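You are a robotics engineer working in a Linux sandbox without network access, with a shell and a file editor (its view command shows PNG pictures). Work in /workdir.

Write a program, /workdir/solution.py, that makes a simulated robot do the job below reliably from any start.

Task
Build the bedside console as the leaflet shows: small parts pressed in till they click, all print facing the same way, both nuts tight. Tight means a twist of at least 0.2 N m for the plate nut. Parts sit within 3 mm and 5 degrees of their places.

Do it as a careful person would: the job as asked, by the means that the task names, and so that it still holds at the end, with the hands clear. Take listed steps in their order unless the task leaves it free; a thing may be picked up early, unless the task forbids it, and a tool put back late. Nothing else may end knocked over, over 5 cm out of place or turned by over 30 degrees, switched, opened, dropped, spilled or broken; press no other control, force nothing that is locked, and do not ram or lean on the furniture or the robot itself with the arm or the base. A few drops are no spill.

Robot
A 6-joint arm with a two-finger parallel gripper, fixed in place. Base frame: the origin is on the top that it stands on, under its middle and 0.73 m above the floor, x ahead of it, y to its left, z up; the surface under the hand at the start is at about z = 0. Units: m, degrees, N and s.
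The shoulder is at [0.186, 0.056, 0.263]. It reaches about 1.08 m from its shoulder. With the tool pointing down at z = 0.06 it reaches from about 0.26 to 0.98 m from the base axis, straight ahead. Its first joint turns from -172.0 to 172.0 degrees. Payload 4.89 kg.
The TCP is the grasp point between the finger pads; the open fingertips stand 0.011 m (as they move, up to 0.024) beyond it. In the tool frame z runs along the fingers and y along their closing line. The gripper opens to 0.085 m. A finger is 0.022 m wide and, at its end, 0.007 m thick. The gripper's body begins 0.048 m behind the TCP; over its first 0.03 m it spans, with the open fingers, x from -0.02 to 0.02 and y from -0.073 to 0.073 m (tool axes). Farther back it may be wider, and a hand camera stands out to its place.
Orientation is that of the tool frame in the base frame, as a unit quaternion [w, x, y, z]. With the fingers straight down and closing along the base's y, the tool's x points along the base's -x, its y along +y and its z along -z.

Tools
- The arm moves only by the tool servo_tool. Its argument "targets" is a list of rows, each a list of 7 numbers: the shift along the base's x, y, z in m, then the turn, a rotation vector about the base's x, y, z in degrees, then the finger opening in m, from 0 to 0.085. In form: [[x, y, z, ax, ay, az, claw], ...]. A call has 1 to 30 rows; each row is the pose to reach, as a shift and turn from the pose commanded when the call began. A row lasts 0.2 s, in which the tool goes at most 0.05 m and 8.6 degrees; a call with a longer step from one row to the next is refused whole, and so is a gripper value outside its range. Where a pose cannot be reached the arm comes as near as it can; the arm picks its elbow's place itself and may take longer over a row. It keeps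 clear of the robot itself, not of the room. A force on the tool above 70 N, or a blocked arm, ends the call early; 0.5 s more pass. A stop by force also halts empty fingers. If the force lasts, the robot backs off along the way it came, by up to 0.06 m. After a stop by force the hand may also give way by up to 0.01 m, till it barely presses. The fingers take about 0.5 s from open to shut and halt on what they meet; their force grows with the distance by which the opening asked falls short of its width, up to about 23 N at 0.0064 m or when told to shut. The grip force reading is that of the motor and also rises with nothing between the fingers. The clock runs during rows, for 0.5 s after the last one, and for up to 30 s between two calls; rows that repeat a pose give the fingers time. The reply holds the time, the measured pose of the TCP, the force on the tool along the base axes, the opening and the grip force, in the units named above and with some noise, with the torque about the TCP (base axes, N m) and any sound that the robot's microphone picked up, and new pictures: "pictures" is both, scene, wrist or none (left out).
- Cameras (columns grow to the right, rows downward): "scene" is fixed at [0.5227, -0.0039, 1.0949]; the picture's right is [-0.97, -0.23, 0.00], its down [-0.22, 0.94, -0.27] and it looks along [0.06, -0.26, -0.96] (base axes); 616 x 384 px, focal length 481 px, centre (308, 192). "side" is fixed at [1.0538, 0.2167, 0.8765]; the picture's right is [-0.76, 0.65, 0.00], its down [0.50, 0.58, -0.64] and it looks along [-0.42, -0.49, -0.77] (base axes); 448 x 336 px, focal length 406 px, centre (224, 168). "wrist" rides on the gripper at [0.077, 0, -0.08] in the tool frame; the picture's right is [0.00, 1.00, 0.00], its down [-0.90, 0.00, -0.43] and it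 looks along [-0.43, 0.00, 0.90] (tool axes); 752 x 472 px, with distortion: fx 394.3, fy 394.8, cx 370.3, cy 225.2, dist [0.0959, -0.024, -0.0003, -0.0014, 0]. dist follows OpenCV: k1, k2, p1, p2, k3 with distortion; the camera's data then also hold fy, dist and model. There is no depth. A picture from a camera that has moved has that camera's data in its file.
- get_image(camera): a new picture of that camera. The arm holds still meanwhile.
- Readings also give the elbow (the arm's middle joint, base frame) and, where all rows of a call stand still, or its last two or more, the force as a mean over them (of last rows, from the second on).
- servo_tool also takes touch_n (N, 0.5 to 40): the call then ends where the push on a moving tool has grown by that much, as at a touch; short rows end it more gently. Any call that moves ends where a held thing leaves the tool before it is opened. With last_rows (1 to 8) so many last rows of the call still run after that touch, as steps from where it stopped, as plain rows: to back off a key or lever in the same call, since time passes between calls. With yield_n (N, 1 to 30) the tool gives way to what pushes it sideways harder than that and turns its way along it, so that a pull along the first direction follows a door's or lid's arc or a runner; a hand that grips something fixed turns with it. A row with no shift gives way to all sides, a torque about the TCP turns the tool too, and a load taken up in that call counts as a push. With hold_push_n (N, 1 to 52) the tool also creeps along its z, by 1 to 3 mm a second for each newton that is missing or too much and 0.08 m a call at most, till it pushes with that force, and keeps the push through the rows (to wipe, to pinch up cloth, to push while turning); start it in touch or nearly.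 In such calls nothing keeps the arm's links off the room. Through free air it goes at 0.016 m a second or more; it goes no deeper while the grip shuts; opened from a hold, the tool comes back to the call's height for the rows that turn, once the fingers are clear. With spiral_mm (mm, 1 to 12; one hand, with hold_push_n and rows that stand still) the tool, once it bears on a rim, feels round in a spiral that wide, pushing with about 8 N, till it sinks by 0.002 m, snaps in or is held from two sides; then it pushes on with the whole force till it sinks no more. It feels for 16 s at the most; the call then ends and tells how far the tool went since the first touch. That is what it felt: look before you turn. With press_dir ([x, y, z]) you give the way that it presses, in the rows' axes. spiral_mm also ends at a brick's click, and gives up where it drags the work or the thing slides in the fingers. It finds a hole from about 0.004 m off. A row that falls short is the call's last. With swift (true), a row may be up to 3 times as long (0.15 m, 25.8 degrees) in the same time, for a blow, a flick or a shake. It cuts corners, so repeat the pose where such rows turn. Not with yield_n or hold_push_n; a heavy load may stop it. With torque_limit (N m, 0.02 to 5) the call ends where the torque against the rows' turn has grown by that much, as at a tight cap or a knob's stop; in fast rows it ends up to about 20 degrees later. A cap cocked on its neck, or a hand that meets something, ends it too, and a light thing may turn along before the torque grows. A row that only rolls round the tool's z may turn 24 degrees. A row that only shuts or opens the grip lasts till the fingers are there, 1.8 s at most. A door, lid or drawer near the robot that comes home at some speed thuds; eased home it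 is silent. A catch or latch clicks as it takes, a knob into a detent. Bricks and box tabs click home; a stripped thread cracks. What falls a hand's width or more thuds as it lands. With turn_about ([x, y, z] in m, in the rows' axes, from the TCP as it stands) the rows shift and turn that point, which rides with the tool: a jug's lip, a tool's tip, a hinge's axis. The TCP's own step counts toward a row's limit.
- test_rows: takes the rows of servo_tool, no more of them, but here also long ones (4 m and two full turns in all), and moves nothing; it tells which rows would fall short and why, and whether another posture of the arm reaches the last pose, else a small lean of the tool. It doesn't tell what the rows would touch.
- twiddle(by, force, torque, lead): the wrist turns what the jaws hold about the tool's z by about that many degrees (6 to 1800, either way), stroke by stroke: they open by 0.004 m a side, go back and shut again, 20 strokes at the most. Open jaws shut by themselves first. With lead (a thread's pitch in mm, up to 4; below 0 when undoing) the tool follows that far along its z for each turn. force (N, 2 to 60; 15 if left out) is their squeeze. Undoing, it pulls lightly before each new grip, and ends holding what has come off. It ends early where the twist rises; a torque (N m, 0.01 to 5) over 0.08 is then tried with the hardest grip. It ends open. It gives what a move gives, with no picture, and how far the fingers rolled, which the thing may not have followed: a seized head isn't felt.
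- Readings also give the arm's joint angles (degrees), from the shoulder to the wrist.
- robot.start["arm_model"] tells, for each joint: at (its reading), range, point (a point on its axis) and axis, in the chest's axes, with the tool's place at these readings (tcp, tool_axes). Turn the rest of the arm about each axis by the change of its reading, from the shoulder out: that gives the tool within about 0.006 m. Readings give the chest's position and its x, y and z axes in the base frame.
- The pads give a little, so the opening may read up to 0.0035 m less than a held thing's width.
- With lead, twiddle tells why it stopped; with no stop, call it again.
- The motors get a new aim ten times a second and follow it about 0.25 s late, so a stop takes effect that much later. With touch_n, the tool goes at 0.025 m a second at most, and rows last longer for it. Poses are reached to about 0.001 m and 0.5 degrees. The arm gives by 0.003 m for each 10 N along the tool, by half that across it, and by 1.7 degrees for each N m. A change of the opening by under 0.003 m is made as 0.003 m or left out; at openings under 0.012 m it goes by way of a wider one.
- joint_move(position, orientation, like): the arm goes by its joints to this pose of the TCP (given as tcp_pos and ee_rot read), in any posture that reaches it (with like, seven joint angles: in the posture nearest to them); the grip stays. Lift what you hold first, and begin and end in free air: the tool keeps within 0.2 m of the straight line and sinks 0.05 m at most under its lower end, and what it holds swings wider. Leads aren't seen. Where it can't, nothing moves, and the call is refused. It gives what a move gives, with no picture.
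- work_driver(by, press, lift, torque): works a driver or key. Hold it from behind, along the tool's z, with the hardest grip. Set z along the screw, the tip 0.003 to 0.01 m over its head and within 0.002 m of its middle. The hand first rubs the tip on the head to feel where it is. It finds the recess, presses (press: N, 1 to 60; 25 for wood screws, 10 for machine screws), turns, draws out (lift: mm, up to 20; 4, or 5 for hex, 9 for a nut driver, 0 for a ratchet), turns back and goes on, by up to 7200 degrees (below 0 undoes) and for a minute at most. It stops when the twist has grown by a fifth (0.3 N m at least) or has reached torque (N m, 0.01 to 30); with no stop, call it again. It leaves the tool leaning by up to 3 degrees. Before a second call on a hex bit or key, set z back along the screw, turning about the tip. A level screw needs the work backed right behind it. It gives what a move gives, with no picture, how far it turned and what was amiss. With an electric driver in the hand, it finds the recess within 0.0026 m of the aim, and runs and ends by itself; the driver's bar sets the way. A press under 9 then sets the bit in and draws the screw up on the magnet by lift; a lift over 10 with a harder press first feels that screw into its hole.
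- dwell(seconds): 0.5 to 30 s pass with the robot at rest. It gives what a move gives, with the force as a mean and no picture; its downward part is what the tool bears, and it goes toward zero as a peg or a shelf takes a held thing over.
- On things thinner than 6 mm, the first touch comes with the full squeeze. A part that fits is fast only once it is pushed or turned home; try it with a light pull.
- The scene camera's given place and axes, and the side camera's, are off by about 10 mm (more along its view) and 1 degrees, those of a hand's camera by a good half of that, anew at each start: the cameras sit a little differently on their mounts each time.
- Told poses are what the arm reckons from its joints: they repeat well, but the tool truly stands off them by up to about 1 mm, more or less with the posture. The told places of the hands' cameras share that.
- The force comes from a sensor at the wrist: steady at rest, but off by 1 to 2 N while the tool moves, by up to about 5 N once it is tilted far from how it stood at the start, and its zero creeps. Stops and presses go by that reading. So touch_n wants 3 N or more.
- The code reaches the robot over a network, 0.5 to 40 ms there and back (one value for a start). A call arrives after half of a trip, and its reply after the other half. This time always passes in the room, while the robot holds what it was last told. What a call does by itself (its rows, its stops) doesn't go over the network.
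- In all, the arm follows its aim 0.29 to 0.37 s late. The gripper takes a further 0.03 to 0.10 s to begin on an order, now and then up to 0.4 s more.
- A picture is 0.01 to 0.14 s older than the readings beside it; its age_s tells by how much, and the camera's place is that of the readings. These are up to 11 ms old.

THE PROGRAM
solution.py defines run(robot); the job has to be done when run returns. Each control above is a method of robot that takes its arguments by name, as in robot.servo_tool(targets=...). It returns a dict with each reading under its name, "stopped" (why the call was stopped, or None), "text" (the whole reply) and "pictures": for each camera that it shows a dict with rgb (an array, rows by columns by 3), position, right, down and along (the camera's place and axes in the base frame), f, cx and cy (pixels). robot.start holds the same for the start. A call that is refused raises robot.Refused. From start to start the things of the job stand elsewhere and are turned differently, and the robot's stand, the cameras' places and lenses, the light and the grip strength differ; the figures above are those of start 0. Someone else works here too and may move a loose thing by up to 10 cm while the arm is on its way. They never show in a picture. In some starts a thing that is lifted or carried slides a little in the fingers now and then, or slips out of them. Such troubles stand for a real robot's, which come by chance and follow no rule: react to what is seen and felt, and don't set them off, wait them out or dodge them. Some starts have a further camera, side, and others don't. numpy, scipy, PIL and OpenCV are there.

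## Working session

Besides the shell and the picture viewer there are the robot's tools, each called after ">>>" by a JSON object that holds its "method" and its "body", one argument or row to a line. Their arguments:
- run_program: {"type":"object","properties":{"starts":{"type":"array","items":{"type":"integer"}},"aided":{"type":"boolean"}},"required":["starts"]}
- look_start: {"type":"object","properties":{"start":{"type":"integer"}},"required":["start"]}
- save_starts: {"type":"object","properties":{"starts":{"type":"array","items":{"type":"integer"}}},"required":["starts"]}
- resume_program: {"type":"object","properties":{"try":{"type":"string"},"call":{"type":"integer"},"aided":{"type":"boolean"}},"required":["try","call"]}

Start 0 reads:
clock: 0.0
tcp_pos: [0.398, -0.4305, 0.3152]
ee_rot: [0.0, 0.0, 1.0, 0.0]
contact_force: [0.0, 0.0, 0.0]
torque: [0.0, 0.0, 0.0]
grip_width: 0.0851
grasp_force: 0.0
joint angles: [-66.1, 8.0, 0.0, 100.8, 108.9, 90.0, -66.1]
elbow: [0.0908, -0.0509, 0.6839]
chest position: [0.0, -0.0, 0.2629]
chest axes: [[1.0, 0.0, 0.0], [0.0, 1.0, 0.0], [0.0, 0.0, 1.0]]
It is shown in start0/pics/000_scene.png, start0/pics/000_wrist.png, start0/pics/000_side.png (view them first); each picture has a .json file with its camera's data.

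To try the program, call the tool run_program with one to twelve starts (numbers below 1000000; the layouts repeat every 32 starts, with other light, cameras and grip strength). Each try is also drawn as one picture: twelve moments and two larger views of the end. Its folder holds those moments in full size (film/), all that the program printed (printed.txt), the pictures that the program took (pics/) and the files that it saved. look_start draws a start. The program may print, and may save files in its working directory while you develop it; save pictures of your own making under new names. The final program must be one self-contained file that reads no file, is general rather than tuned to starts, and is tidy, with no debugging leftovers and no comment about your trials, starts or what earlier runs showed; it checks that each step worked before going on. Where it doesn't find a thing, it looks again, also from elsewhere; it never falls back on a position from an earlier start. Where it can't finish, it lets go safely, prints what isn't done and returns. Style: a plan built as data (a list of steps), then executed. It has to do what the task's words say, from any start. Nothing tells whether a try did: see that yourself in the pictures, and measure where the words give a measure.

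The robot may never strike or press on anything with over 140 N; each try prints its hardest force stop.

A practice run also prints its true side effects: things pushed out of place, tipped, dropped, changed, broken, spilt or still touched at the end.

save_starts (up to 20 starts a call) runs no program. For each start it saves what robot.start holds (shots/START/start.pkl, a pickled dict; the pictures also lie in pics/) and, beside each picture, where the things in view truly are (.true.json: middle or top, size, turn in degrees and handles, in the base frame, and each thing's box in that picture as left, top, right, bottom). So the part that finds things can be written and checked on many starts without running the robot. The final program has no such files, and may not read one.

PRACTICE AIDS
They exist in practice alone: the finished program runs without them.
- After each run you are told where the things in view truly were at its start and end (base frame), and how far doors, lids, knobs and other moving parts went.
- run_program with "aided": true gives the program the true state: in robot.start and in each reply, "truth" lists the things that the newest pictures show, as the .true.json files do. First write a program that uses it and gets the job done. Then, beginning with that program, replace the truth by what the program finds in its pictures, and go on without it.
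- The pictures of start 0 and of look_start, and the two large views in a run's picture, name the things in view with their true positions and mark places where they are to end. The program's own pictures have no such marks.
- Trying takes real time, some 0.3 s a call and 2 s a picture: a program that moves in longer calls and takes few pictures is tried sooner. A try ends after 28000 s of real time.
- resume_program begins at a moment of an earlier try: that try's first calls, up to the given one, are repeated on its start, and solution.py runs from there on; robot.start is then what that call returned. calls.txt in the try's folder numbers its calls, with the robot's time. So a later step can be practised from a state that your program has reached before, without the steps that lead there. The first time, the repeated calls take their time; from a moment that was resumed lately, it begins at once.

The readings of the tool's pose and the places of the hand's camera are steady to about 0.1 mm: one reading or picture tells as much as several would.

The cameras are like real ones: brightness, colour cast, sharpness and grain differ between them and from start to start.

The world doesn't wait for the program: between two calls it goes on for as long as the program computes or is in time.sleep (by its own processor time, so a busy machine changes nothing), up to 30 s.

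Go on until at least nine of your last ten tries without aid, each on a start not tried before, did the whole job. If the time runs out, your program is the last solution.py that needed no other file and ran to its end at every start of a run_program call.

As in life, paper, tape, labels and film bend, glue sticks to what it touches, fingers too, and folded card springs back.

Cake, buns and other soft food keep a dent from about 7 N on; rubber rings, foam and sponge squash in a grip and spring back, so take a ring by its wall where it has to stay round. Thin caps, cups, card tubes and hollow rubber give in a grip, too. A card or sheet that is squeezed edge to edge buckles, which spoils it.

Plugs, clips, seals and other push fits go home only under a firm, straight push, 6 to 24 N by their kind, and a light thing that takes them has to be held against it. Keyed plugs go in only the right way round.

```bash
cd /workdir; ls -laR . | head -50; cat start0/pics/*.json; nproc; free -g; python3 -c "import cv2, scipy, numpy, sys; print(cv2.__version__, scipy.__version__, numpy.__version__, sys.version)"
```

```text
.:
total 16
drwxr-xr-x  4 agent agent 4096 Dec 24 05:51 .
drwxr-xr-x 22 root  root  4096 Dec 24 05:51 ..
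drwxr-xr-x  2 agent agent 4096 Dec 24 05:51 pics
drwxr-xr-x  3 agent agent 4096 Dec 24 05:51 start0

./pics:
total 8
drwxr-xr-x 2 agent agent 4096 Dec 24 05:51 .
drwxr-xr-x 4 agent agent 4096 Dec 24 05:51 ..

./start0:
total 12
drwxr-xr-x 3 agent agent 4096 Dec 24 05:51 .
drwxr-xr-x 4 agent agent 4096 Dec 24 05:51 ..
drwxr-xr-x 2 agent agent 4096 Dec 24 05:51 pics

./start0/pics:
total 1132
drwxr-xr-x 2 agent agent   4096 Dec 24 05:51 .
drwxr-xr-x 3 agent agent   4096 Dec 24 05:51 ..
-rw-r--r-- 1 agent agent    198 Jan  1  1970 000_scene.json
-rw-r--r-- 1 agent agent 405097 Jan  1  1970 000_scene.png
-rw-r--r-- 1 agent agent    198 Jan  1  1970 000_side.json
-rw-r--r-- 1 agent agent 252077 Jan  1  1970 000_side.png
-rw-r--r-- 1 agent agent    275 Jan  1  1970 000_wrist.json
-rw-r--r-- 1 agent agent 476392 Jan  1  1970 000_wrist.png
{"position": [0.5227, -0.0039, 1.0949], "right": [-0.974, -0.2267, 0.0], "down": [-0.2186, 0.9391, -0.265], "along": [0.0601, -0.2581, -0.9642], "f": 480.8, "cx": 308.0, "cy": 192.0, "age_s": 0.084}{"position": [1.0538, 0.2167, 0.8765], "right": [-0.7627, 0.6467, 0.0], "down": [0.4953, 0.5842, -0.6429], "along": [-0.4158, -0.4904, -0.7659], "f": 406.5, "cx": 224.0, "cy": 168.0, "age_s": 0.067}{"position": [0.3216, -0.4302, 0.3945], "right": [-0.0019, 1.0, -0.0006], "down": [0.9021, 0.002, 0.4314], "along": [0.4314, 0.0003, -0.9021], "f": 394.3, "cx": 370.3, "cy": 225.2, "fy": 394.8, "dist": [0.0959, -0.024, -0.0003, -0.0014, 0], "model": "radial", "age_s": 0.018}2
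               total        used        free      shared  buff/cache   available
Mem:               3           0           3           0           0           3
Swap:              0           0           0
4.12.0 1.16.1 2.3.5 3.13.15 (main, Aug  5 2026, 12:25:43) [GCC 15.3.0]
```

View /workdir/start0/pics/000_scene.png

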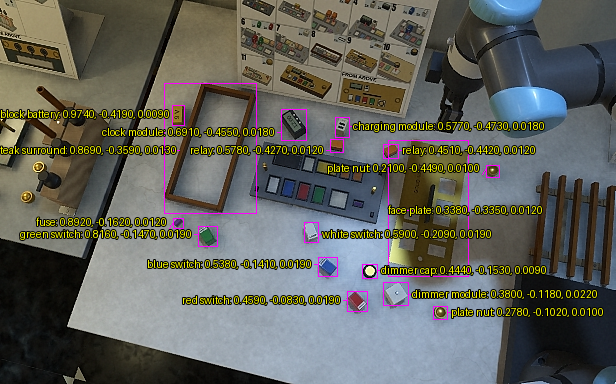

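View /workdir/start0/pics/000_wrist.png

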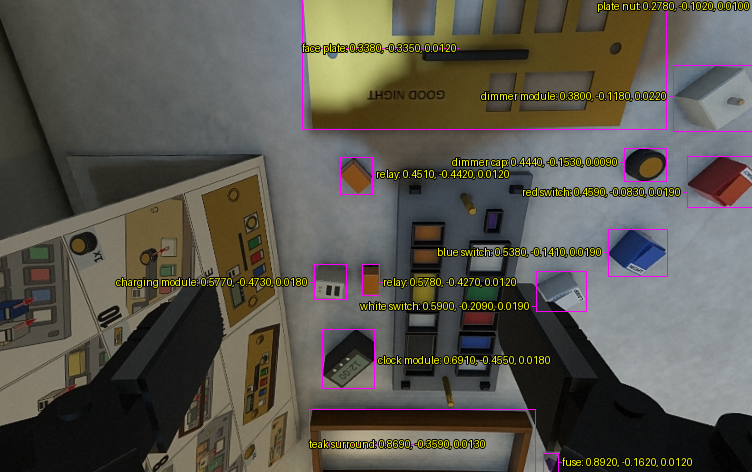

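View /workdir/start0/pics/000_side.png

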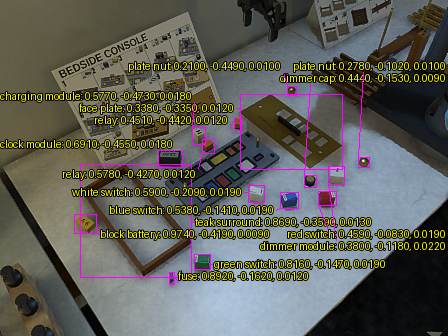

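>>> {"method": "save_starts", "body": {
  "starts": [0,1,2,3,4,5,6,7,8,9,10,11,12,13,14,15]
}}

```text
shots/0: start.pkl, pics/000_scene.true.json, pics/000_wrist.true.json, pics/000_side.true.json
shots/1: start.pkl, pics/000_scene.true.json, pics/000_wrist.true.json, pics/000_side.true.json
shots/2: start.pkl, pics/000_scene.true.json, pics/000_wrist.true.json, pics/000_side.true.json
shots/3: start.pkl, pics/000_scene.true.json, pics/000_wrist.true.json, pics/000_side.true.json
shots/4: start.pkl, pics/000_scene.true.json, pics/000_wrist.true.json, pics/000_side.true.json
shots/5: start.pkl, pics/000_scene.true.json, pics/000_wrist.true.json, pics/000_side.true.json
shots/6: start.pkl, pics/000_scene.true.json, pics/000_wrist.true.json, pics/000_side.true.json
shots/7: start.pkl, pics/000_scene.true.json, pics/000_wrist.true.json, pics/000_side.true.json
shots/8: start.pkl, pics/000_scene.true.json, pics/000_wrist.true.json, pics/000_side.true.json
shots/9: start.pkl, pics/000_scene.true.json, pics/000_wrist.true.json, pics/000_side.true.json
shots/10: start.pkl, pics/000_scene.true.json, pics/000_wrist.true.json, pics/000_side.true.json
shots/11: start.pkl, pics/000_scene.true.json, pics/000_wrist.true.json, pics/000_side.true.json
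shots/12: start.pkl, pics/000_scene.true.json, pics/000_wrist.true.json, pics/000_side.true.json
shots/13: start.pkl, pics/000_scene.true.json, pics/000_wrist.true.json, pics/000_side.true.json
shots/14: start.pkl, pics/000_scene.true.json, pics/000_wrist.true.json, pics/000_side.true.json
shots/15: start.pkl, pics/000_scene.true.json, pics/000_wrist.true.json, pics/000_side.true.json
```

>>> {"method": "look_start", "body": {
  "start": 1
}}

```text
clock: 0.0
tcp_pos: [0.569, 0.075, 0.3121]
ee_rot: [0.0, 0.0, 1.0, 0.0]
contact_force: [0.0, 0.0, 0.0]
torque: [0.0, 0.0, 0.0]
grip_width: 0.085
grasp_force: 0.0
joint angles: [-6.7, 3.8, 0.0, 106.0, 109.8, 90.0, -6.7]
elbow: [0.089, 0.0039, 0.687]
chest position: [-0.0, -0.0001, 0.263]
chest axes: [[1.0, 0.0, 0.0], [0.0, 1.0, 0.0], [0.0, 0.0, 1.0]]
pictures: runs/002_start1/pics/000_scene.png, runs/002_start1/pics/000_wrist.png, runs/002_start1/pics/000_side.png
```

```bash
cd /workdir; ls -R shots/0 runs; cat shots/0/pics/000_scene.true.json; echo; python3 -c "
import pickle
s=pickle.load(open('shots/0/start.pkl','rb'))
for k,v in s.items():
    if k=='pictures':
        for c,p in v.items(): print(c,{a:(b.shape if hasattr(b,'shape') else b) for a,b in p.items()})
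    else: print(k,v)
"
```

```text
runs:
002_start1

runs/002_start1:
pics

runs/002_start1/pics:
000_scene.json
000_scene.png
000_side.json
000_side.png
000_wrist.json
000_wrist.png

shots/0:
pics
start.pkl

shots/0/pics:
000_scene.json
000_scene.png
000_scene.true.json
000_side.json
000_side.png
000_side.true.json
000_wrist.json
000_wrist.png
000_wrist.true.json
{"time_s": 0.0, "things": [{"name": "teak surround", "centre": [0.869, -0.359, 0.013], "size": [0.3, 0.136, 0.026], "yaw": -90.0, "tilt": 0, "foot_top_z": [0.0, 0.026], "box": [164, 83, 256, 213]}, {"name": "face plate", "centre": [0.338, -0.335, 0.012], "size": [0.3, 0.136, 0.024], "yaw": -90.0, "tilt": 0, "foot_top_z": [0.0, 0.024], "box": [388, 140, 468, 276]}, {"name": "block battery", "centre": [0.974, -0.419, 0.009], "size": [0.046, 0.026, 0.018], "yaw": -74.0, "tilt": 0, "foot_top_z": [0.0, 0.018], "box": [172, 105, 184, 125]}, {"name": "relay", "centre": [0.451, -0.442, 0.012], "size": [0.019, 0.028, 0.024], "yaw": -49.0, "tilt": 0, "foot_top_z": [0.0, 0.024], "box": [383, 144, 398, 158]}, {"name": "relay", "centre": [0.578, -0.427, 0.012], "size": [0.019, 0.028, 0.024], "yaw": 91.0, "tilt": 0, "foot_top_z": [0.0, 0.024], "box": [330, 139, 343, 152]}, {"name": "fuse", "centre": [0.892, -0.162, 0.012], "size": [0.019, 0.009, 0.023], "yaw": -121.0, "tilt": 0, "foot_top_z": [0.0, 0.023], "box": [173, 218, 183, 228]}, {"name": "clock module", "centre": [0.691, -0.455, 0.018], "size": [0.06, 0.032, 0.036], "yaw": -42.0, "tilt": 0, "foot_top_z": [0.0, 0.036], "box": [281, 109, 306, 140]}, {"name": "charging module", "centre": [0.577, -0.473, 0.018], "size": [0.022, 0.032, 0.036], "yaw": -7.0, "tilt": 0, "foot_top_z": [0.0, 0.036], "box": [335, 117, 349, 137]}, {"name": "dimmer module", "centre": [0.38, -0.118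, 0.022], "size": [0.036, 0.036, 0.044], "yaw": 133.0, "tilt": 0, "foot_top_z": [0.0, 0.044], "box": [383, 282, 408, 305]}, {"name": "white switch", "centre": [0.59, -0.209, 0.019], "size": [0.022, 0.036, 0.038], "yaw": -146.0, "tilt": 0, "foot_top_z": [0.0, 0.038], "box": [304, 222, 318, 242]}, {"name": "blue switch", "centre": [0.538, -0.141, 0.019], "size": [0.022, 0.036, 0.038], "yaw": 63.0, "tilt": 0, "foot_top_z": [0.0, 0.038], "box": [318, 257, 337, 276]}, {"name": "red switch", "centre": [0.459, -0.083, 0.019], "size": [0.022, 0.036, 0.038], "yaw": -126.0, "tilt": 0, "foot_top_z": [0.0, 0.038], "box": [347, 291, 367, 311]}, {"name": "green switch", "centre": [0.816, -0.147, 0.019], "size": [0.022, 0.036, 0.038], "yaw": 47.0, "tilt": 0, "foot_top_z": [0.0, 0.038], "box": [198, 226, 217, 246]}, {"name": "dimmer cap", "centre": [0.444, -0.153, 0.009], "size": [0.03, 0.03, 0.017], "yaw": 151.0, "tilt": 0, "foot_top_z": [0.0, 0.017], "box": [362, 264, 377, 278]}, {"name": "plate nut", "centre": [0.278, -0.102, 0.01], "size": [0.027, 0.027, 0.02], "yaw": 81.0, "tilt": 0, "foot_top_z": [0.0, 0.02], "box": [433, 306, 447, 319]}, {"name": "plate nut", "centre": [0.21, -0.449, 0.01], "size": [0.027, 0.027, 0.02], "yaw": -39.0, "tilt": 0, "foot_top_z": [0.0, 0.02], "box": [486, 165, 499, 177]}]}
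stopped None
text clock: 0.0
tcp_pos: [0.398, -0.4305, 0.3152]
ee_rot: [0.0, 0.0, 1.0, 0.0]
contact_force: [0.0, 0.0, 0.0]
torque: [0.0, 0.0, 0.0]
grip_width: 0.0851
grasp_force: 0.0
joint angles: [-66.1, 8.0, 0.0, 100.8, 108.9, 90.0, -66.1]
elbow: [0.0908, -0.0509, 0.6839]
chest position: [0.0, -0.0, 0.2629]
chest axes: [[1.0, 0.0, 0.0], [0.0, 1.0, 0.0], [0.0, 0.0, 1.0]]
clock 0.0
tcp_pos [0.398, -0.4305, 0.3152]
ee_rot [0.0, 0.0, 1.0, 0.0]
contact_force [0.0, 0.0, 0.0]
torque [0.0, 0.0, 0.0]
grip_width 0.0851
grasp_force 0.0
joint angles [-66.1, 8.0, 0.0, 100.8, 108.9, 90.0, -66.1]
elbow [0.0908, -0.0509, 0.6839]
chest position [0.0, -0.0, 0.2629]
chest axes [[1.0, 0.0, 0.0], [0.0, 1.0, 0.0], [0.0, 0.0, 1.0]]
scene {'position': (3,), 'right': (3,), 'down': (3,), 'along': (3,), 'f': 480.8, 'cx': 308.0, 'cy': 192.0, 'age_s': 0.084, 'rgb': (384, 616, 3)}
wrist {'position': (3,), 'right': (3,), 'down': (3,), 'along': (3,), 'f': 394.3, 'cx': 370.3, 'cy': 225.2, 'fy': 394.8, 'dist': (5,), 'model': 'radial', 'age_s': 0.018, 'rgb': (472, 752, 3)}
side {'position': (3,), 'right': (3,), 'down': (3,), 'along': (3,), 'f': 406.5, 'cx': 224.0, 'cy': 168.0, 'age_s': 0.067, 'rgb': (336, 448, 3)}
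arm_model {'at': [-66.06, 8.04, 0.0, 100.81, 108.9, 89.97, -66.1], 'range': [[-170.0, 170.0], [-95.0, 112.0], [0.0, 0.0], [2.0, 164.0], [-66.0, 273.0], [-170.0, 170.0], [-175.0, 175.0]], 'point': [[0.06, 0.0, 0.0], [0.1861, 0.056, 0.0], [0.1861, 0.056, 0.0], [0.0905, -0.0515, 0.4209], [0.2411, -0.3906, 0.2942], [0.3571, -0.339, 0.2942], [0.3978, -0.4305, 0.1943]], 'axis': [[0.0, 0.0, 1.0], [0.914, 0.4058, 0.0], [0.0, 0.0, 0.0], [0.914, 0.4058, 0.0], [-0.914, -0.4058, 0.0], [-0.4058, 0.914, -0.0008], [0.0008, -0.0006, -1.0]], 'slides': [False, False, False, False, False, False, False], 'tcp': [0.3979, -0.4305, 0.0523], 'tool_axes': [[-1.0, -0.0007, -0.0008], [-0.0007, 1.0, -0.0006], [0.0008, -0.0006, -1.0]]}
```

View /workdir/runs/002_start1/pics/000_scene.png

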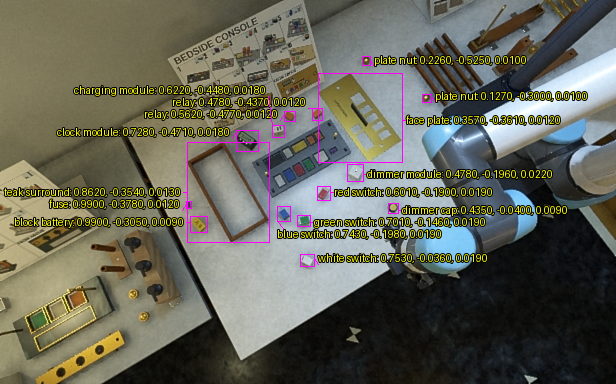

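View /workdir/runs/002_start1/pics/000_wrist.png

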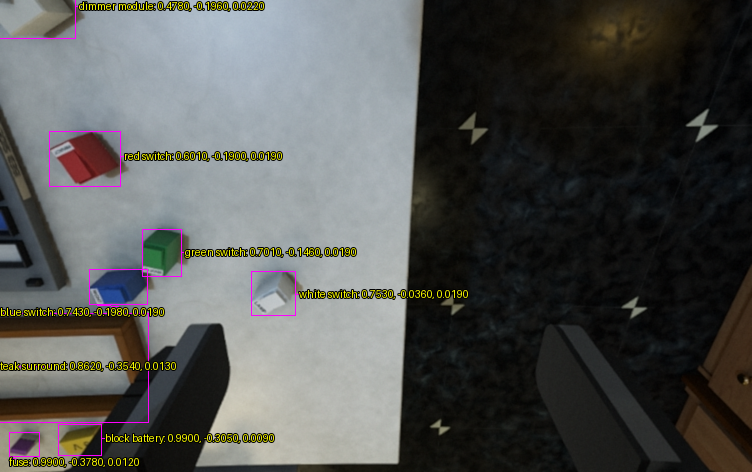

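```bash
cd /workdir; mkdir -p tmp; cat > montage.py <<'E'
import sys,cv2,numpy as np
def montage(files,out,cols=2,scale=1.0,labels=None):
    ims=[cv2.imread(f) if isinstance(f,str) else f for f in files]
    ims=[cv2.resize(i,None,fx=scale,fy=scale,interpolation=cv2.INTER_CUBIC if scale>1 else cv2.INTER_AREA) for i in ims]
    h=max(i.shape[0] for i in ims);w=max(i.shape[1] for i in ims)
    rows=(len(ims)+cols-1)//cols
    M=np.zeros((rows*h,cols*w,3),np.uint8)
    for k,i in enumerate(ims):
        M[k//cols*h:k//cols*h+i.shape[0],k%cols*w:k%cols*w+i.shape[1]]=i
        if labels: cv2.putText(M,str(labels[k]),(k%cols*w+3,k//cols*h+14),0,0.5,(0,255,255),1)
    cv2.imwrite(out,M)
if __name__=='__main__':
    montage(sys.argv[4:],sys.argv[1],int(sys.argv[2]),float(sys.argv[3]))
E
python3 montage.py tmp/m1.png 3 1 $(for i in 0 1 2 3 4 5 6 7 8; do echo shots/$i/pics/000_scene.png; done)
python3 - <<'E'
import json,pickle
for i in range(16):
    s=pickle.load(open(f'shots/{i}/start.pkl','rb'))
    print(i,s['tcp_pos'],s['ee_rot'],s['joint angles'],[(c,p['rgb'].shape,p['f'],p['position'].round(2).tolist()) for c,p in s['pictures'].items()])
    T={}
    for c in s['pictures']:
        for t in json.load(open(f'shots/{i}/pics/000_{c}.true.json'))['things']:
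            T[(t['name'],tuple(t['centre']))]=t
    print('   ',len(T),'; '.join(f"{t['name']} {t['centre'][0]:.2f} {t['centre'][1]:.2f} {t['yaw']:.0f}" for t in T.values()))
E
```

```text
0 [0.398, -0.4305, 0.3152] [0.0, 0.0, 1.0, 0.0] [-66.1, 8.0, 0.0, 100.8, 108.9, 90.0, -66.1] [('scene', (384, 616, 3), 480.8, [0.52, -0.0, 1.09]), ('wrist', (472, 752, 3), 394.3, [0.32, -0.43, 0.39]), ('side', (336, 448, 3), 406.5, [1.05, 0.22, 0.88])]
    16 teak surround 0.87 -0.36 -90; face plate 0.34 -0.34 -90; block battery 0.97 -0.42 -74; relay 0.45 -0.44 -49; relay 0.58 -0.43 91; fuse 0.89 -0.16 -121; clock module 0.69 -0.46 -42; charging module 0.58 -0.47 -7; dimmer module 0.38 -0.12 133; white switch 0.59 -0.21 -146; blue switch 0.54 -0.14 63; red switch 0.46 -0.08 -126; green switch 0.82 -0.15 47; dimmer cap 0.44 -0.15 151; plate nut 0.28 -0.10 81; plate nut 0.21 -0.45 -39
1 [0.569, 0.075, 0.3121] [0.0, 0.0, 1.0, 0.0] [-6.7, 3.8, 0.0, 106.0, 109.8, 90.0, -6.7] [('scene', (384, 616, 3), 359.9, [0.77, -0.0, 1.12]), ('wrist', (472, 752, 3), 394.3, [0.49, 0.07, 0.39]), ('side', (336, 448, 3), 461.6, [1.29, 0.31, 1.18])]
    16 teak surround 0.86 -0.35 -89; face plate 0.36 -0.36 -87; block battery 0.99 -0.30 -75; relay 0.56 -0.48 -148; relay 0.48 -0.44 -83; fuse 0.99 -0.38 69; clock module 0.73 -0.47 114; charging module 0.62 -0.45 74; dimmer module 0.48 -0.20 -61; white switch 0.75 -0.04 32; blue switch 0.74 -0.20 5; red switch 0.60 -0.19 -65; green switch 0.70 -0.15 75; dimmer cap 0.43 -0.04 95; plate nut 0.13 -0.30 -114; plate nut 0.23 -0.53 -69
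2 [0.4492, 0.0269, 0.242] [0.0, 0.0, 1.0, 0.0] [-16.2, -9.8, 0.0, 130.1, 120.3, 90.0, -16.2] [('scene', (384, 616, 3), 403.8, [0.83, 0.19, 1.13]), ('wrist', (472, 752, 3), 394.3, [0.37, 0.03, 0.32]), ('side', (336, 448, 3), 374.5, [1.39, 0.27, 0.73])]
    16 teak surround 0.95 -0.07 -1; face plate 0.33 -0.23 -86; block battery 0.94 -0.34 -98; relay 0.62 -0.36 173; relay 0.55 -0.38 -125; fuse 0.79 -0.29 -140; clock module 0.45 -0.39 -5; charging module 0.94 -0.22 114; dimmer module 0.38 -0.04 52; white switch 0.55 -0.06 87; blue switch 0.68 -0.38 -141; red switch 0.73 -0.01 125; green switch 0.67 -0.12 -114; dimmer cap 0.18 -0.26 -51; plate nut 0.18 -0.18 -36; plate nut 0.20 -0.43 -139
3 [0.6152, 0.1704, 0.3448] [0.0, 0.0, 1.0, 0.0] [3.7, 11.4, 0.0, 92.2, 103.7, 90.0, 3.7] [('scene', (384, 616, 3), 527.5, [0.79, 0.05, 1.17]), ('wrist', (472, 752, 3), 394.3, [0.54, 0.17, 0.42]), ('side', (336, 448, 3), 452.3, [1.43, -0.01, 0.78])]
    16 teak surround 0.89 -0.35 -82; face plate 0.30 -0.29 -91; block battery 0.68 -0.04 35; relay 0.55 -0.21 102; relay 0.44 -0.46 163; fuse 0.76 -0.17 -108; clock module 0.70 -0.49 -166; charging module 0.55 -0.44 167; dimmer module 0.47 -0.08 -47; white switch 0.58 -0.07 130; blue switch 1.03 -0.38 -38; red switch 0.68 -0.16 96; green switch 0.70 -0.22 110; dimmer cap 0.47 -0.16 44; plate nut 0.20 -0.48 -152; plate nut 0.18 -0.55 143
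4 [0.4665, 0.1174, 0.3123] [0.0, 0.0, 1.0, 0.0] [-2.4, -9.4, 0.0, 118.4, 109.1, 90.0, -2.3] [('scene', (384, 616, 3), 452.1, [0.69, 0.0, 1.06]), ('wrist', (472, 752, 3), 394.3, [0.39, 0.12, 0.39]), ('side', (336, 448, 3), 461.6, [1.45, 0.47, 0.78])]
    16 teak surround 0.88 -0.35 -87; face plate 0.32 -0.34 -95; block battery 0.84 -0.08 -148; relay 0.52 -0.45 -47; relay 0.54 -0.23 -101; fuse 0.98 -0.25 96; clock module 0.74 -0.45 -158; charging module 0.59 -0.49 -140; dimmer module 0.57 -0.12 -38; white switch 0.64 -0.21 162; blue switch 0.47 -0.17 -175; red switch 0.47 -0.07 -120; green switch 0.75 -0.21 75; dimmer cap 0.65 -0.14 -6; plate nut 0.46 -0.47 98; plate nut 0.17 -0.31 -22
5 [0.5462, 0.2258, 0.2893] [0.0, 0.0, 1.0, 0.0] [10.5, 7.9, 0.0, 105.1, 112.9, 90.0, 10.5] [('scene', (384, 616, 3), 372.5, [0.72, 0.23, 1.05]), ('wrist', (472, 752, 3), 394.3, [0.47, 0.23, 0.37]), ('side', (336, 448, 3), 461.6, [1.32, 0.43, 1.09])]
    16 teak surround 0.85 -0.25 -89; face plate 0.31 -0.20 -100; block battery 0.98 -0.06 -169; relay 0.64 -0.34 99; relay 0.73 -0.35 -104; fuse 0.90 -0.03 -164; clock module 0.51 -0.35 34; charging module 0.60 -0.12 -113; dimmer module 0.66 -0.07 96; white switch 0.73 -0.09 105; blue switch 0.57 -0.06 -169; red switch 0.44 -0.06 -50; green switch 0.79 0.04 -148; dimmer cap 0.43 0.01 15; plate nut 0.16 -0.29 -132; plate nut 0.32 -0.48 -25
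6 [0.6097, -0.0169, 0.3309] [0.0, 0.0, 1.0, 0.0] [-15.9, 7.8, 0.0, 98.7, 106.5, 90.0, -15.9] [('scene', (384, 616, 3), 527.5, [0.54, -0.56, 1.11]), ('wrist', (472, 752, 3), 394.3, [0.53, -0.02, 0.41]), ('side', (336, 448, 3), 419.6, [1.07, 0.11, 0.95])]
    16 teak surround 0.70 -0.31 -85; face plate 0.20 -0.21 -91; block battery 0.84 -0.34 -108; relay 0.48 -0.43 -37; relay 0.27 -0.40 168; fuse 0.84 -0.10 119; clock module 0.56 -0.43 30; charging module 0.34 -0.39 100; dimmer module 0.48 -0.16 -93; white switch 0.48 -0.02 14; blue switch 0.68 -0.03 -90; red switch 0.54 -0.07 111; green switch 0.84 -0.19 129; dimmer cap 0.38 0.00 -54; plate nut 0.14 -0.40 -162; plate nut 0.09 -0.54 73
7 [0.425, -0.1738, 0.3288] [0.001, -0.001, 1.0, -0.001] [-44.8, -13.1, 0.0, 118.8, 105.8, 90.0, -44.9] [('scene', (384, 616, 3), 527.5, [0.58, 0.21, 1.49]), ('wrist', (472, 752, 3), 394.3, [0.35, -0.17, 0.41]), ('side', (336, 448, 3), 450.0, [1.39, 0.03, 0.72])]
    16 teak surround 0.83 -0.30 94; face plate 0.26 -0.30 -88; block battery 0.94 -0.30 106; relay 0.55 -0.44 -57; relay 0.49 -0.38 -137; fuse 0.75 -0.06 107; clock module 0.70 -0.39 -169; charging module 0.71 -0.45 -94; dimmer module 0.59 -0.14 -120; white switch 0.67 -0.13 -170; blue switch 0.54 -0.03 -99; red switch 0.47 -0.05 8; green switch 0.63 -0.03 108; dimmer cap 0.41 -0.16 -54; plate nut 0.19 -0.51 -151; plate nut 0.40 -0.02 -168
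8 [0.613, 0.1211, 0.3364] [0.0, 0.0, 1.0, 0.0] [-1.3, 9.8, 0.0, 95.6, 105.3, 90.0, -1.3] [('scene', (384, 616, 3), 440.0, [0.25, -0.36, 1.12]), ('wrist', (472, 752, 3), 394.3, [0.54, 0.12, 0.42]), ('side', (336, 448, 3), 377.1, [0.85, -0.74, 0.72])]
    16 teak surround 0.28 0.24 44; face plate 0.63 -0.16 45; block battery 0.27 0.47 27; relay 0.41 -0.12 -43; relay 0.80 -0.23 167; fuse 0.23 -0.03 3; clock module 0.54 0.13 164; charging module 0.63 0.01 57; dimmer module 0.44 -0.19 -124; white switch 0.44 -0.27 48; blue switch 0.34 -0.05 41; red switch 0.43 -0.34 -105; green switch 0.23 0.38 -5; dimmer cap 0.27 -0.18 -93; plate nut 0.35 -0.28 81; plate nut 0.83 -0.09 -132
9 [0.2127, -0.3893, 0.2827] [0.0, 0.0, 1.0, 0.001] [-87.3, -8.4, 0.0, 122.3, 113.8, 90.0, -87.3] [('scene', (384, 616, 3), 403.7, [0.58, 0.23, 1.11]), ('wrist', (472, 752, 3), 394.3, [0.14, -0.39, 0.36]), ('side', (336, 448, 3), 387.2, [1.27, 0.21, 0.77])]
    16 teak surround 0.79 -0.24 94; face plate 0.27 -0.20 -92; block battery 0.97 -0.39 56; relay 0.40 -0.39 156; relay 0.25 -0.42 98; fuse 0.92 -0.25 -107; clock module 0.62 -0.37 101; charging module 0.57 -0.08 -14; dimmer module 0.50 -0.09 -174; white switch 0.34 0.02 79; blue switch 0.62 -0.08 152; red switch 0.46 -0.01 -101; green switch 0.70 0.04 170; dimmer cap 0.40 -0.11 59; plate nut 0.28 -0.47 -134; plate nut 0.11 -0.31 -170
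10 [0.5393, -0.2111, 0.3198] [0.0, 0.0, 1.0, 0.0] [-38.6, 4.7, 0.0, 103.9, 108.6, 90.0, -38.6] [('scene', (384, 616, 3), 437.6, [0.86, -0.01, 1.09]), ('wrist', (472, 752, 3), 394.3, [0.46, -0.21, 0.4]), ('side', (336, 448, 3), 461.6, [1.65, 0.14, 0.88])]
    16 teak surround 0.88 -0.27 -73; face plate 0.35 -0.24 -94; block battery 0.98 -0.48 -97; relay 0.63 -0.46 146; relay 0.46 -0.49 113; fuse 1.01 -0.26 -78; clock module 0.75 -0.48 -84; charging module 0.87 -0.54 -46; dimmer module 0.64 -0.16 107; white switch 0.53 -0.49 -59; blue switch 0.92 -0.48 81; red switch 0.54 -0.14 -37; green switch 0.66 -0.10 -83; dimmer cap 0.30 -0.47 -78; plate nut 0.28 -0.59 -34; plate nut 0.18 -0.32 -105
11 [0.5307, -0.1243, 0.3413] [0.0, 0.0, 1.0, 0.0] [-30.8, -1.3, 0.0, 106.8, 105.5, 90.0, -30.8] [('scene', (384, 616, 3), 434.7, [0.99, -0.04, 1.06]), ('wrist', (472, 752, 3), 394.3, [0.45, -0.12, 0.42]), ('side', (336, 448, 3), 461.6, [1.55, 0.46, 1.47])]
    16 teak surround 0.98 -0.34 -96; face plate 0.44 -0.34 -90; block battery 0.87 -0.01 -40; relay 0.83 -0.49 -143; relay 0.55 -0.45 -85; fuse 1.00 -0.14 84; clock module 0.75 -0.47 135; charging module 0.60 -0.49 -102; dimmer module 0.72 -0.13 -36; white switch 0.61 -0.20 29; blue switch 0.74 -0.02 -18; red switch 0.60 -0.03 -6; green switch 0.55 -0.14 149; dimmer cap 0.82 -0.20 49; plate nut 0.25 -0.47 90; plate nut 0.31 -0.31 144
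12 [0.3784, -0.4006, 0.3086] [0.0, 0.0, 1.0, -0.001] [-66.7, 3.5, 0.0, 106.9, 110.5, 90.0, -66.8] [('scene', (384, 616, 3), 494.6, [0.56, -0.02, 1.1]), ('wrist', (472, 752, 3), 394.3, [0.3, -0.4, 0.39]), ('side', (336, 448, 3), 443.1, [1.01, 0.28, 0.77])]
    16 teak surround 0.76 -0.34 -90; face plate 0.21 -0.31 -94; block battery 0.62 -0.14 119; relay 0.41 -0.49 -7; relay 0.35 -0.45 -31; fuse 0.68 -0.13 -20; clock module 0.64 -0.46 -23; charging module 0.21 -0.50 -90; dimmer module 0.36 -0.08 70; white switch 0.54 -0.47 94; blue switch 0.88 -0.22 -64; red switch 0.59 -0.07 -139; green switch 0.47 -0.20 -177; dimmer cap 0.47 -0.12 57; plate nut 0.09 -0.47 113; plate nut 0.35 -0.50 -142
13 [0.5343, -0.0917, 0.3363] [0.0, 0.0, 1.0, 0.0] [-27.0, -1.7, 0.0, 107.9, 106.3, 90.0, -27.1] [('scene', (384, 616, 3), 515.1, [0.78, 0.06, 1.15]), ('wrist', (472, 752, 3), 394.3, [0.46, -0.09, 0.42]), ('side', (336, 448, 3), 438.0, [1.33, 0.17, 0.77])]
    16 teak surround 0.90 -0.33 -87; face plate 0.33 -0.29 -92; block battery 1.02 -0.26 -177; relay 0.54 -0.15 -98; relay 0.46 -0.45 75; fuse 0.81 -0.00 -123; clock module 0.75 -0.40 -41; charging module 0.58 -0.44 103; dimmer module 0.63 -0.11 65; white switch 0.49 -0.05 -164; blue switch 0.79 -0.16 86; red switch 0.72 -0.14 166; green switch 0.36 -0.08 -91; dimmer cap 0.52 0.04 -152; plate nut 0.14 -0.41 63; plate nut 0.15 -0.33 -92
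14 [0.5614, -0.0946, 0.2428] [0.0, 0.0, 1.0, 0.0] [-25.9, 7.4, 0.0, 113.1, 120.5, 90.0, -25.9] [('scene', (384, 616, 3), 448.9, [0.64, -0.07, 1.12]), ('wrist', (472, 752, 3), 394.3, [0.48, -0.1, 0.32]), ('side', (336, 448, 3), 461.6, [1.51, 0.41, 0.81])]
    16 teak surround 0.86 -0.34 -87; face plate 0.34 -0.33 -96; block battery 0.84 -0.15 -116; relay 0.48 -0.47 111; relay 0.35 -0.58 -91; fuse 0.73 -0.18 -41; clock module 0.65 -0.49 -175; charging module 0.56 -0.44 -8; dimmer module 0.49 -0.02 178; white switch 0.49 -0.22 -135; blue switch 1.00 -0.30 -90; red switch 0.51 -0.12 -156; green switch 0.66 -0.17 119; dimmer cap 0.78 -0.14 100; plate nut 0.16 -0.33 5; plate nut 0.15 -0.47 -110
15 [0.4655, -0.1854, 0.286] [0.0, 0.0, 1.0, -0.001] [-42.0, -4.5, 0.0, 118.4, 113.9, 90.0, -42.0] [('scene', (384, 616, 3), 471.8, [0.37, 0.49, 1.08]), ('wrist', (472, 752, 3), 394.3, [0.39, -0.19, 0.36]), ('side', (336, 448, 3), 461.6, [0.48, 1.15, 1.05])]
    16 teak surround 0.65 0.33 -41; face plate 0.29 -0.04 -49; block battery 0.81 0.44 -40; relay 0.53 -0.02 130; relay 0.51 0.03 -59; fuse 0.87 0.34 -8; clock module 0.59 0.09 -51; charging module 0.50 -0.23 -22; dimmer module 0.32 0.36 98; white switch 0.31 0.19 -127; blue switch 0.55 0.57 126; red switch 0.47 0.29 -152; green switch 0.39 0.25 154; dimmer cap 0.15 0.18 -136; plate nut 0.33 -0.26 -81; plate nut 0.22 -0.24 -68
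```

View /workdir/tmp/m1.png

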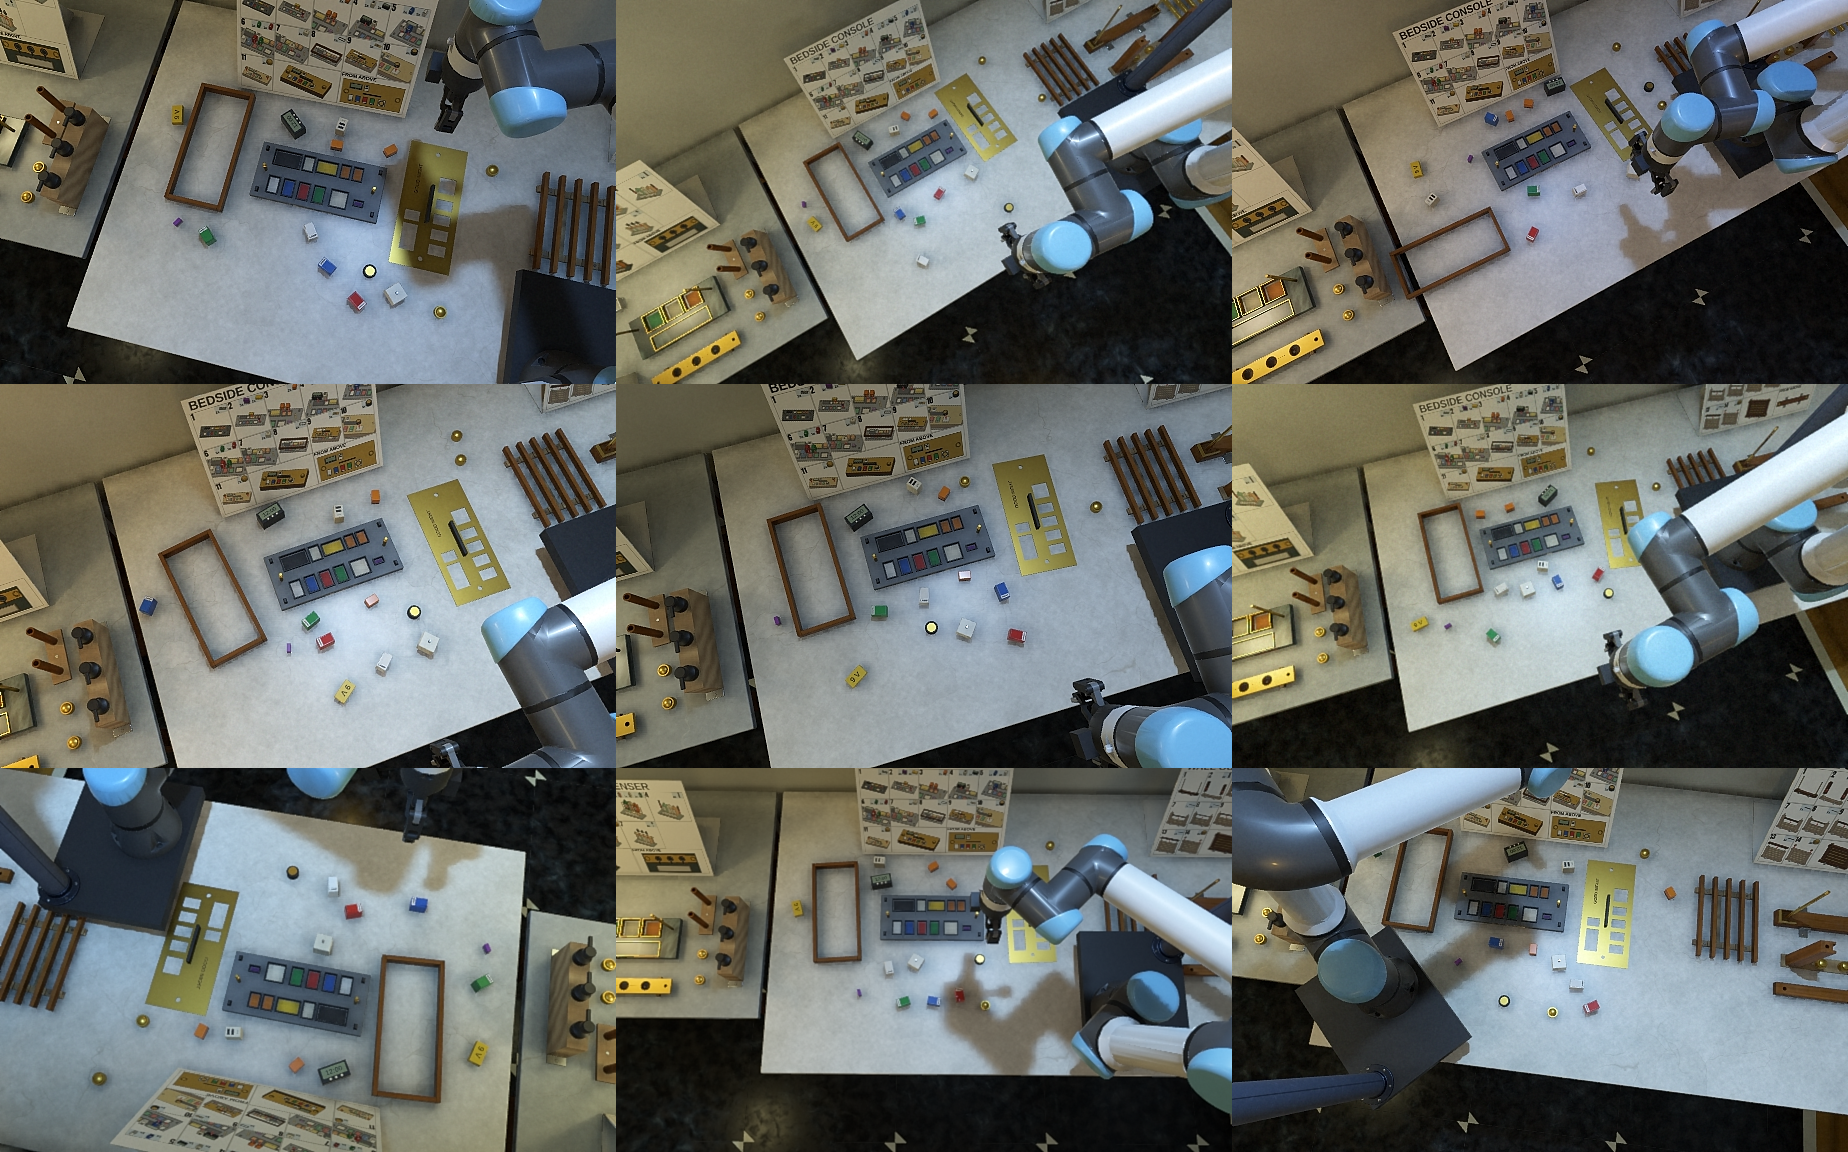

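>>> {"method": "save_starts", "body": {
  "starts": [16,17,18,19,20,21,22,23,24,25,26,27,28,29,30,31]
}}

```text
shots/16: start.pkl, pics/000_scene.true.json, pics/000_wrist.true.json, pics/000_side.true.json
shots/17: start.pkl, pics/000_scene.true.json, pics/000_wrist.true.json, pics/000_side.true.json
shots/18: start.pkl, pics/000_scene.true.json, pics/000_wrist.true.json, pics/000_side.true.json
shots/19: start.pkl, pics/000_scene.true.json, pics/000_wrist.true.json, pics/000_side.true.json
shots/20: start.pkl, pics/000_scene.true.json, pics/000_wrist.true.json, pics/000_side.true.json
shots/21: start.pkl, pics/000_scene.true.json, pics/000_wrist.true.json, pics/000_side.true.json
shots/22: start.pkl, pics/000_scene.true.json, pics/000_wrist.true.json, pics/000_side.true.json
shots/23: start.pkl, pics/000_scene.true.json, pics/000_wrist.true.json, pics/000_side.true.json
shots/24: start.pkl, pics/000_scene.true.json, pics/000_wrist.true.json, pics/000_side.true.json
shots/25: start.pkl, pics/000_scene.true.json, pics/000_wrist.true.json, pics/000_side.true.json
shots/26: start.pkl, pics/000_scene.true.json, pics/000_wrist.true.json, pics/000_side.true.json
shots/27: start.pkl, pics/000_scene.true.json, pics/000_wrist.true.json, pics/000_side.true.json
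shots/28: start.pkl, pics/000_scene.true.json, pics/000_wrist.true.json, pics/000_side.true.json
shots/29: start.pkl, pics/000_scene.true.json, pics/000_wrist.true.json, pics/000_side.true.json
shots/30: start.pkl, pics/000_scene.true.json, pics/000_wrist.true.json, pics/000_side.true.json
shots/31: start.pkl, pics/000_scene.true.json, pics/000_wrist.true.json, pics/000_side.true.json
```

```bash
cd /workdir; python3 montage.py tmp/m1.png 4 0.8 $(for i in $(seq 9 31); do echo shots/$i/pics/000_scene.png; done)
python3 - <<'E'
import json,pickle,numpy as np
for i in range(32):
    s=pickle.load(open(f'shots/{i}/start.pkl','rb'))
    T={}
    for c in s['pictures']:
        for t in json.load(open(f'shots/{i}/pics/000_{c}.true.json'))['things']:
            T[(t['name'],tuple(t['centre']))]=t
    R=[(np.hypot(*t['centre'][:2]),t['name']) for t in T.values()]
    print(i,list(s['pictures']),len(T),'rmin %.2f %s'%min(R),'rmax %.2f %s'%max(R),set(t['tilt'] for t in T.values()),set(t['foot_top_z'][0] for t in T.values()), s['pictures']['wrist']['f'], set((t['name'],tuple(t['size'])) for t in T.values()).__len__(), hash(frozenset((t['name'],tuple(t['size'])) for t in T.values()))%1000)
E
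```

```text
0 ['scene', 'wrist', 'side'] 16 rmin 0.30 plate nut rmax 1.06 block battery {0} {0.0} 394.3 14 423
1 ['scene', 'wrist', 'side'] 16 rmin 0.33 plate nut rmax 1.06 fuse {0} {0.0} 394.3 14 423
2 ['scene', 'wrist', 'side'] 16 rmin 0.26 plate nut rmax 1.00 block battery {0} {0.0} 394.3 14 423
3 ['scene', 'wrist', 'side'] 16 rmin 0.41 face plate rmax 1.10 blue switch {0} {0.0} 394.3 14 423
4 ['scene', 'wrist', 'side'] 16 rmin 0.36 plate nut rmax 1.02 fuse {0} {0.0} 394.3 14 423
5 ['scene', 'wrist', 'side'] 16 rmin 0.33 plate nut rmax 0.98 block battery {0} {0.0} 394.3 14 423
6 ['scene', 'wrist', 'side'] 16 rmin 0.29 face plate rmax 0.91 block battery {0} {0.0} 394.3 14 423
7 ['scene', 'wrist', 'side'] 16 rmin 0.40 face plate rmax 0.99 block battery {0} {0.0} 394.3 14 423
8 ['scene', 'wrist', 'side'] 16 rmin 0.23 fuse rmax 0.83 relay {0} {0.0} 394.3 14 423
9 ['scene', 'wrist', 'side'] 16 rmin 0.33 plate nut rmax 1.04 block battery {0} {0.0} 394.3 14 423
10 ['scene', 'wrist', 'side'] 16 rmin 0.37 plate nut rmax 1.09 block battery {0} {0.0} 394.3 14 423
11 ['scene', 'wrist', 'side'] 16 rmin 0.44 plate nut rmax 1.04 teak surround {0} {0.0} 394.3 14 423
12 ['scene', 'wrist', 'side'] 16 rmin 0.37 dimmer module rmax 0.91 blue switch {0} {0.0} 394.3 14 423
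13 ['scene', 'wrist', 'side'] 16 rmin 0.36 plate nut rmax 1.05 block battery {0} {0.0} 394.3 14 423
14 ['scene', 'wrist', 'side'] 16 rmin 0.37 plate nut rmax 1.05 blue switch {0} {0.0} 394.3 14 423
15 ['scene', 'wrist', 'side'] 16 rmin 0.23 dimmer cap rmax 0.94 fuse {0} {0.0} 394.3 14 423
16 ['scene', 'wrist', 'side'] 16 rmin 0.37 plate nut rmax 1.11 blue switch {0} {0.0} 394.3 14 423
17 ['scene', 'wrist', 'side'] 16 rmin 0.39 plate nut rmax 1.09 block battery {0} {0.0} 394.3 14 423
18 ['scene', 'wrist', 'side'] 16 rmin 0.33 plate nut rmax 1.08 teak surround {0} {0.0} 394.3 14 423
19 ['scene', 'wrist', 'side'] 16 rmin 0.32 plate nut rmax 1.10 block battery {0} {0.0} 394.3 14 423
20 ['scene', 'wrist', 'side'] 16 rmin 0.37 plate nut rmax 1.07 fuse {0} {0.0} 394.3 14 423
21 ['scene', 'wrist', 'side'] 16 rmin 0.47 face plate rmax 1.10 block battery {0} {0.0} 394.3 14 423
22 ['scene', 'wrist', 'side'] 16 rmin 0.38 face plate rmax 0.96 blue switch {0} {0.0} 394.3 14 423
23 ['scene', 'wrist', 'side'] 16 rmin 0.30 plate nut rmax 1.07 fuse {0} {0.0} 394.3 14 423
24 ['scene', 'wrist', 'side'] 16 rmin 0.34 plate nut rmax 1.00 block battery {0} {0.0} 394.3 14 423
25 ['scene', 'wrist', 'side'] 16 rmin 0.32 face plate rmax 0.87 block battery {0} {0.0} 394.3 14 423
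26 ['scene', 'wrist', 'side'] 16 rmin 0.29 face plate rmax 0.85 block battery {0} {0.0} 394.3 14 423
27 ['scene', 'wrist', 'side'] 16 rmin 0.36 face plate rmax 0.94 fuse {0} {0.0} 394.3 14 423
28 ['scene', 'wrist', 'side'] 16 rmin 0.28 plate nut rmax 0.99 fuse {0} {0.0} 394.3 14 423
29 ['scene', 'wrist', 'side'] 16 rmin 0.30 plate nut rmax 1.06 fuse {0} {0.0} 394.3 14 423
30 ['scene', 'wrist', 'side'] 16 rmin 0.39 plate nut rmax 1.09 fuse {0} {0.0} 394.3 14 423
31 ['scene', 'wrist', 'side'] 16 rmin 0.30 face plate rmax 0.92 fuse {0} {0.0} 394.3 14 423
```

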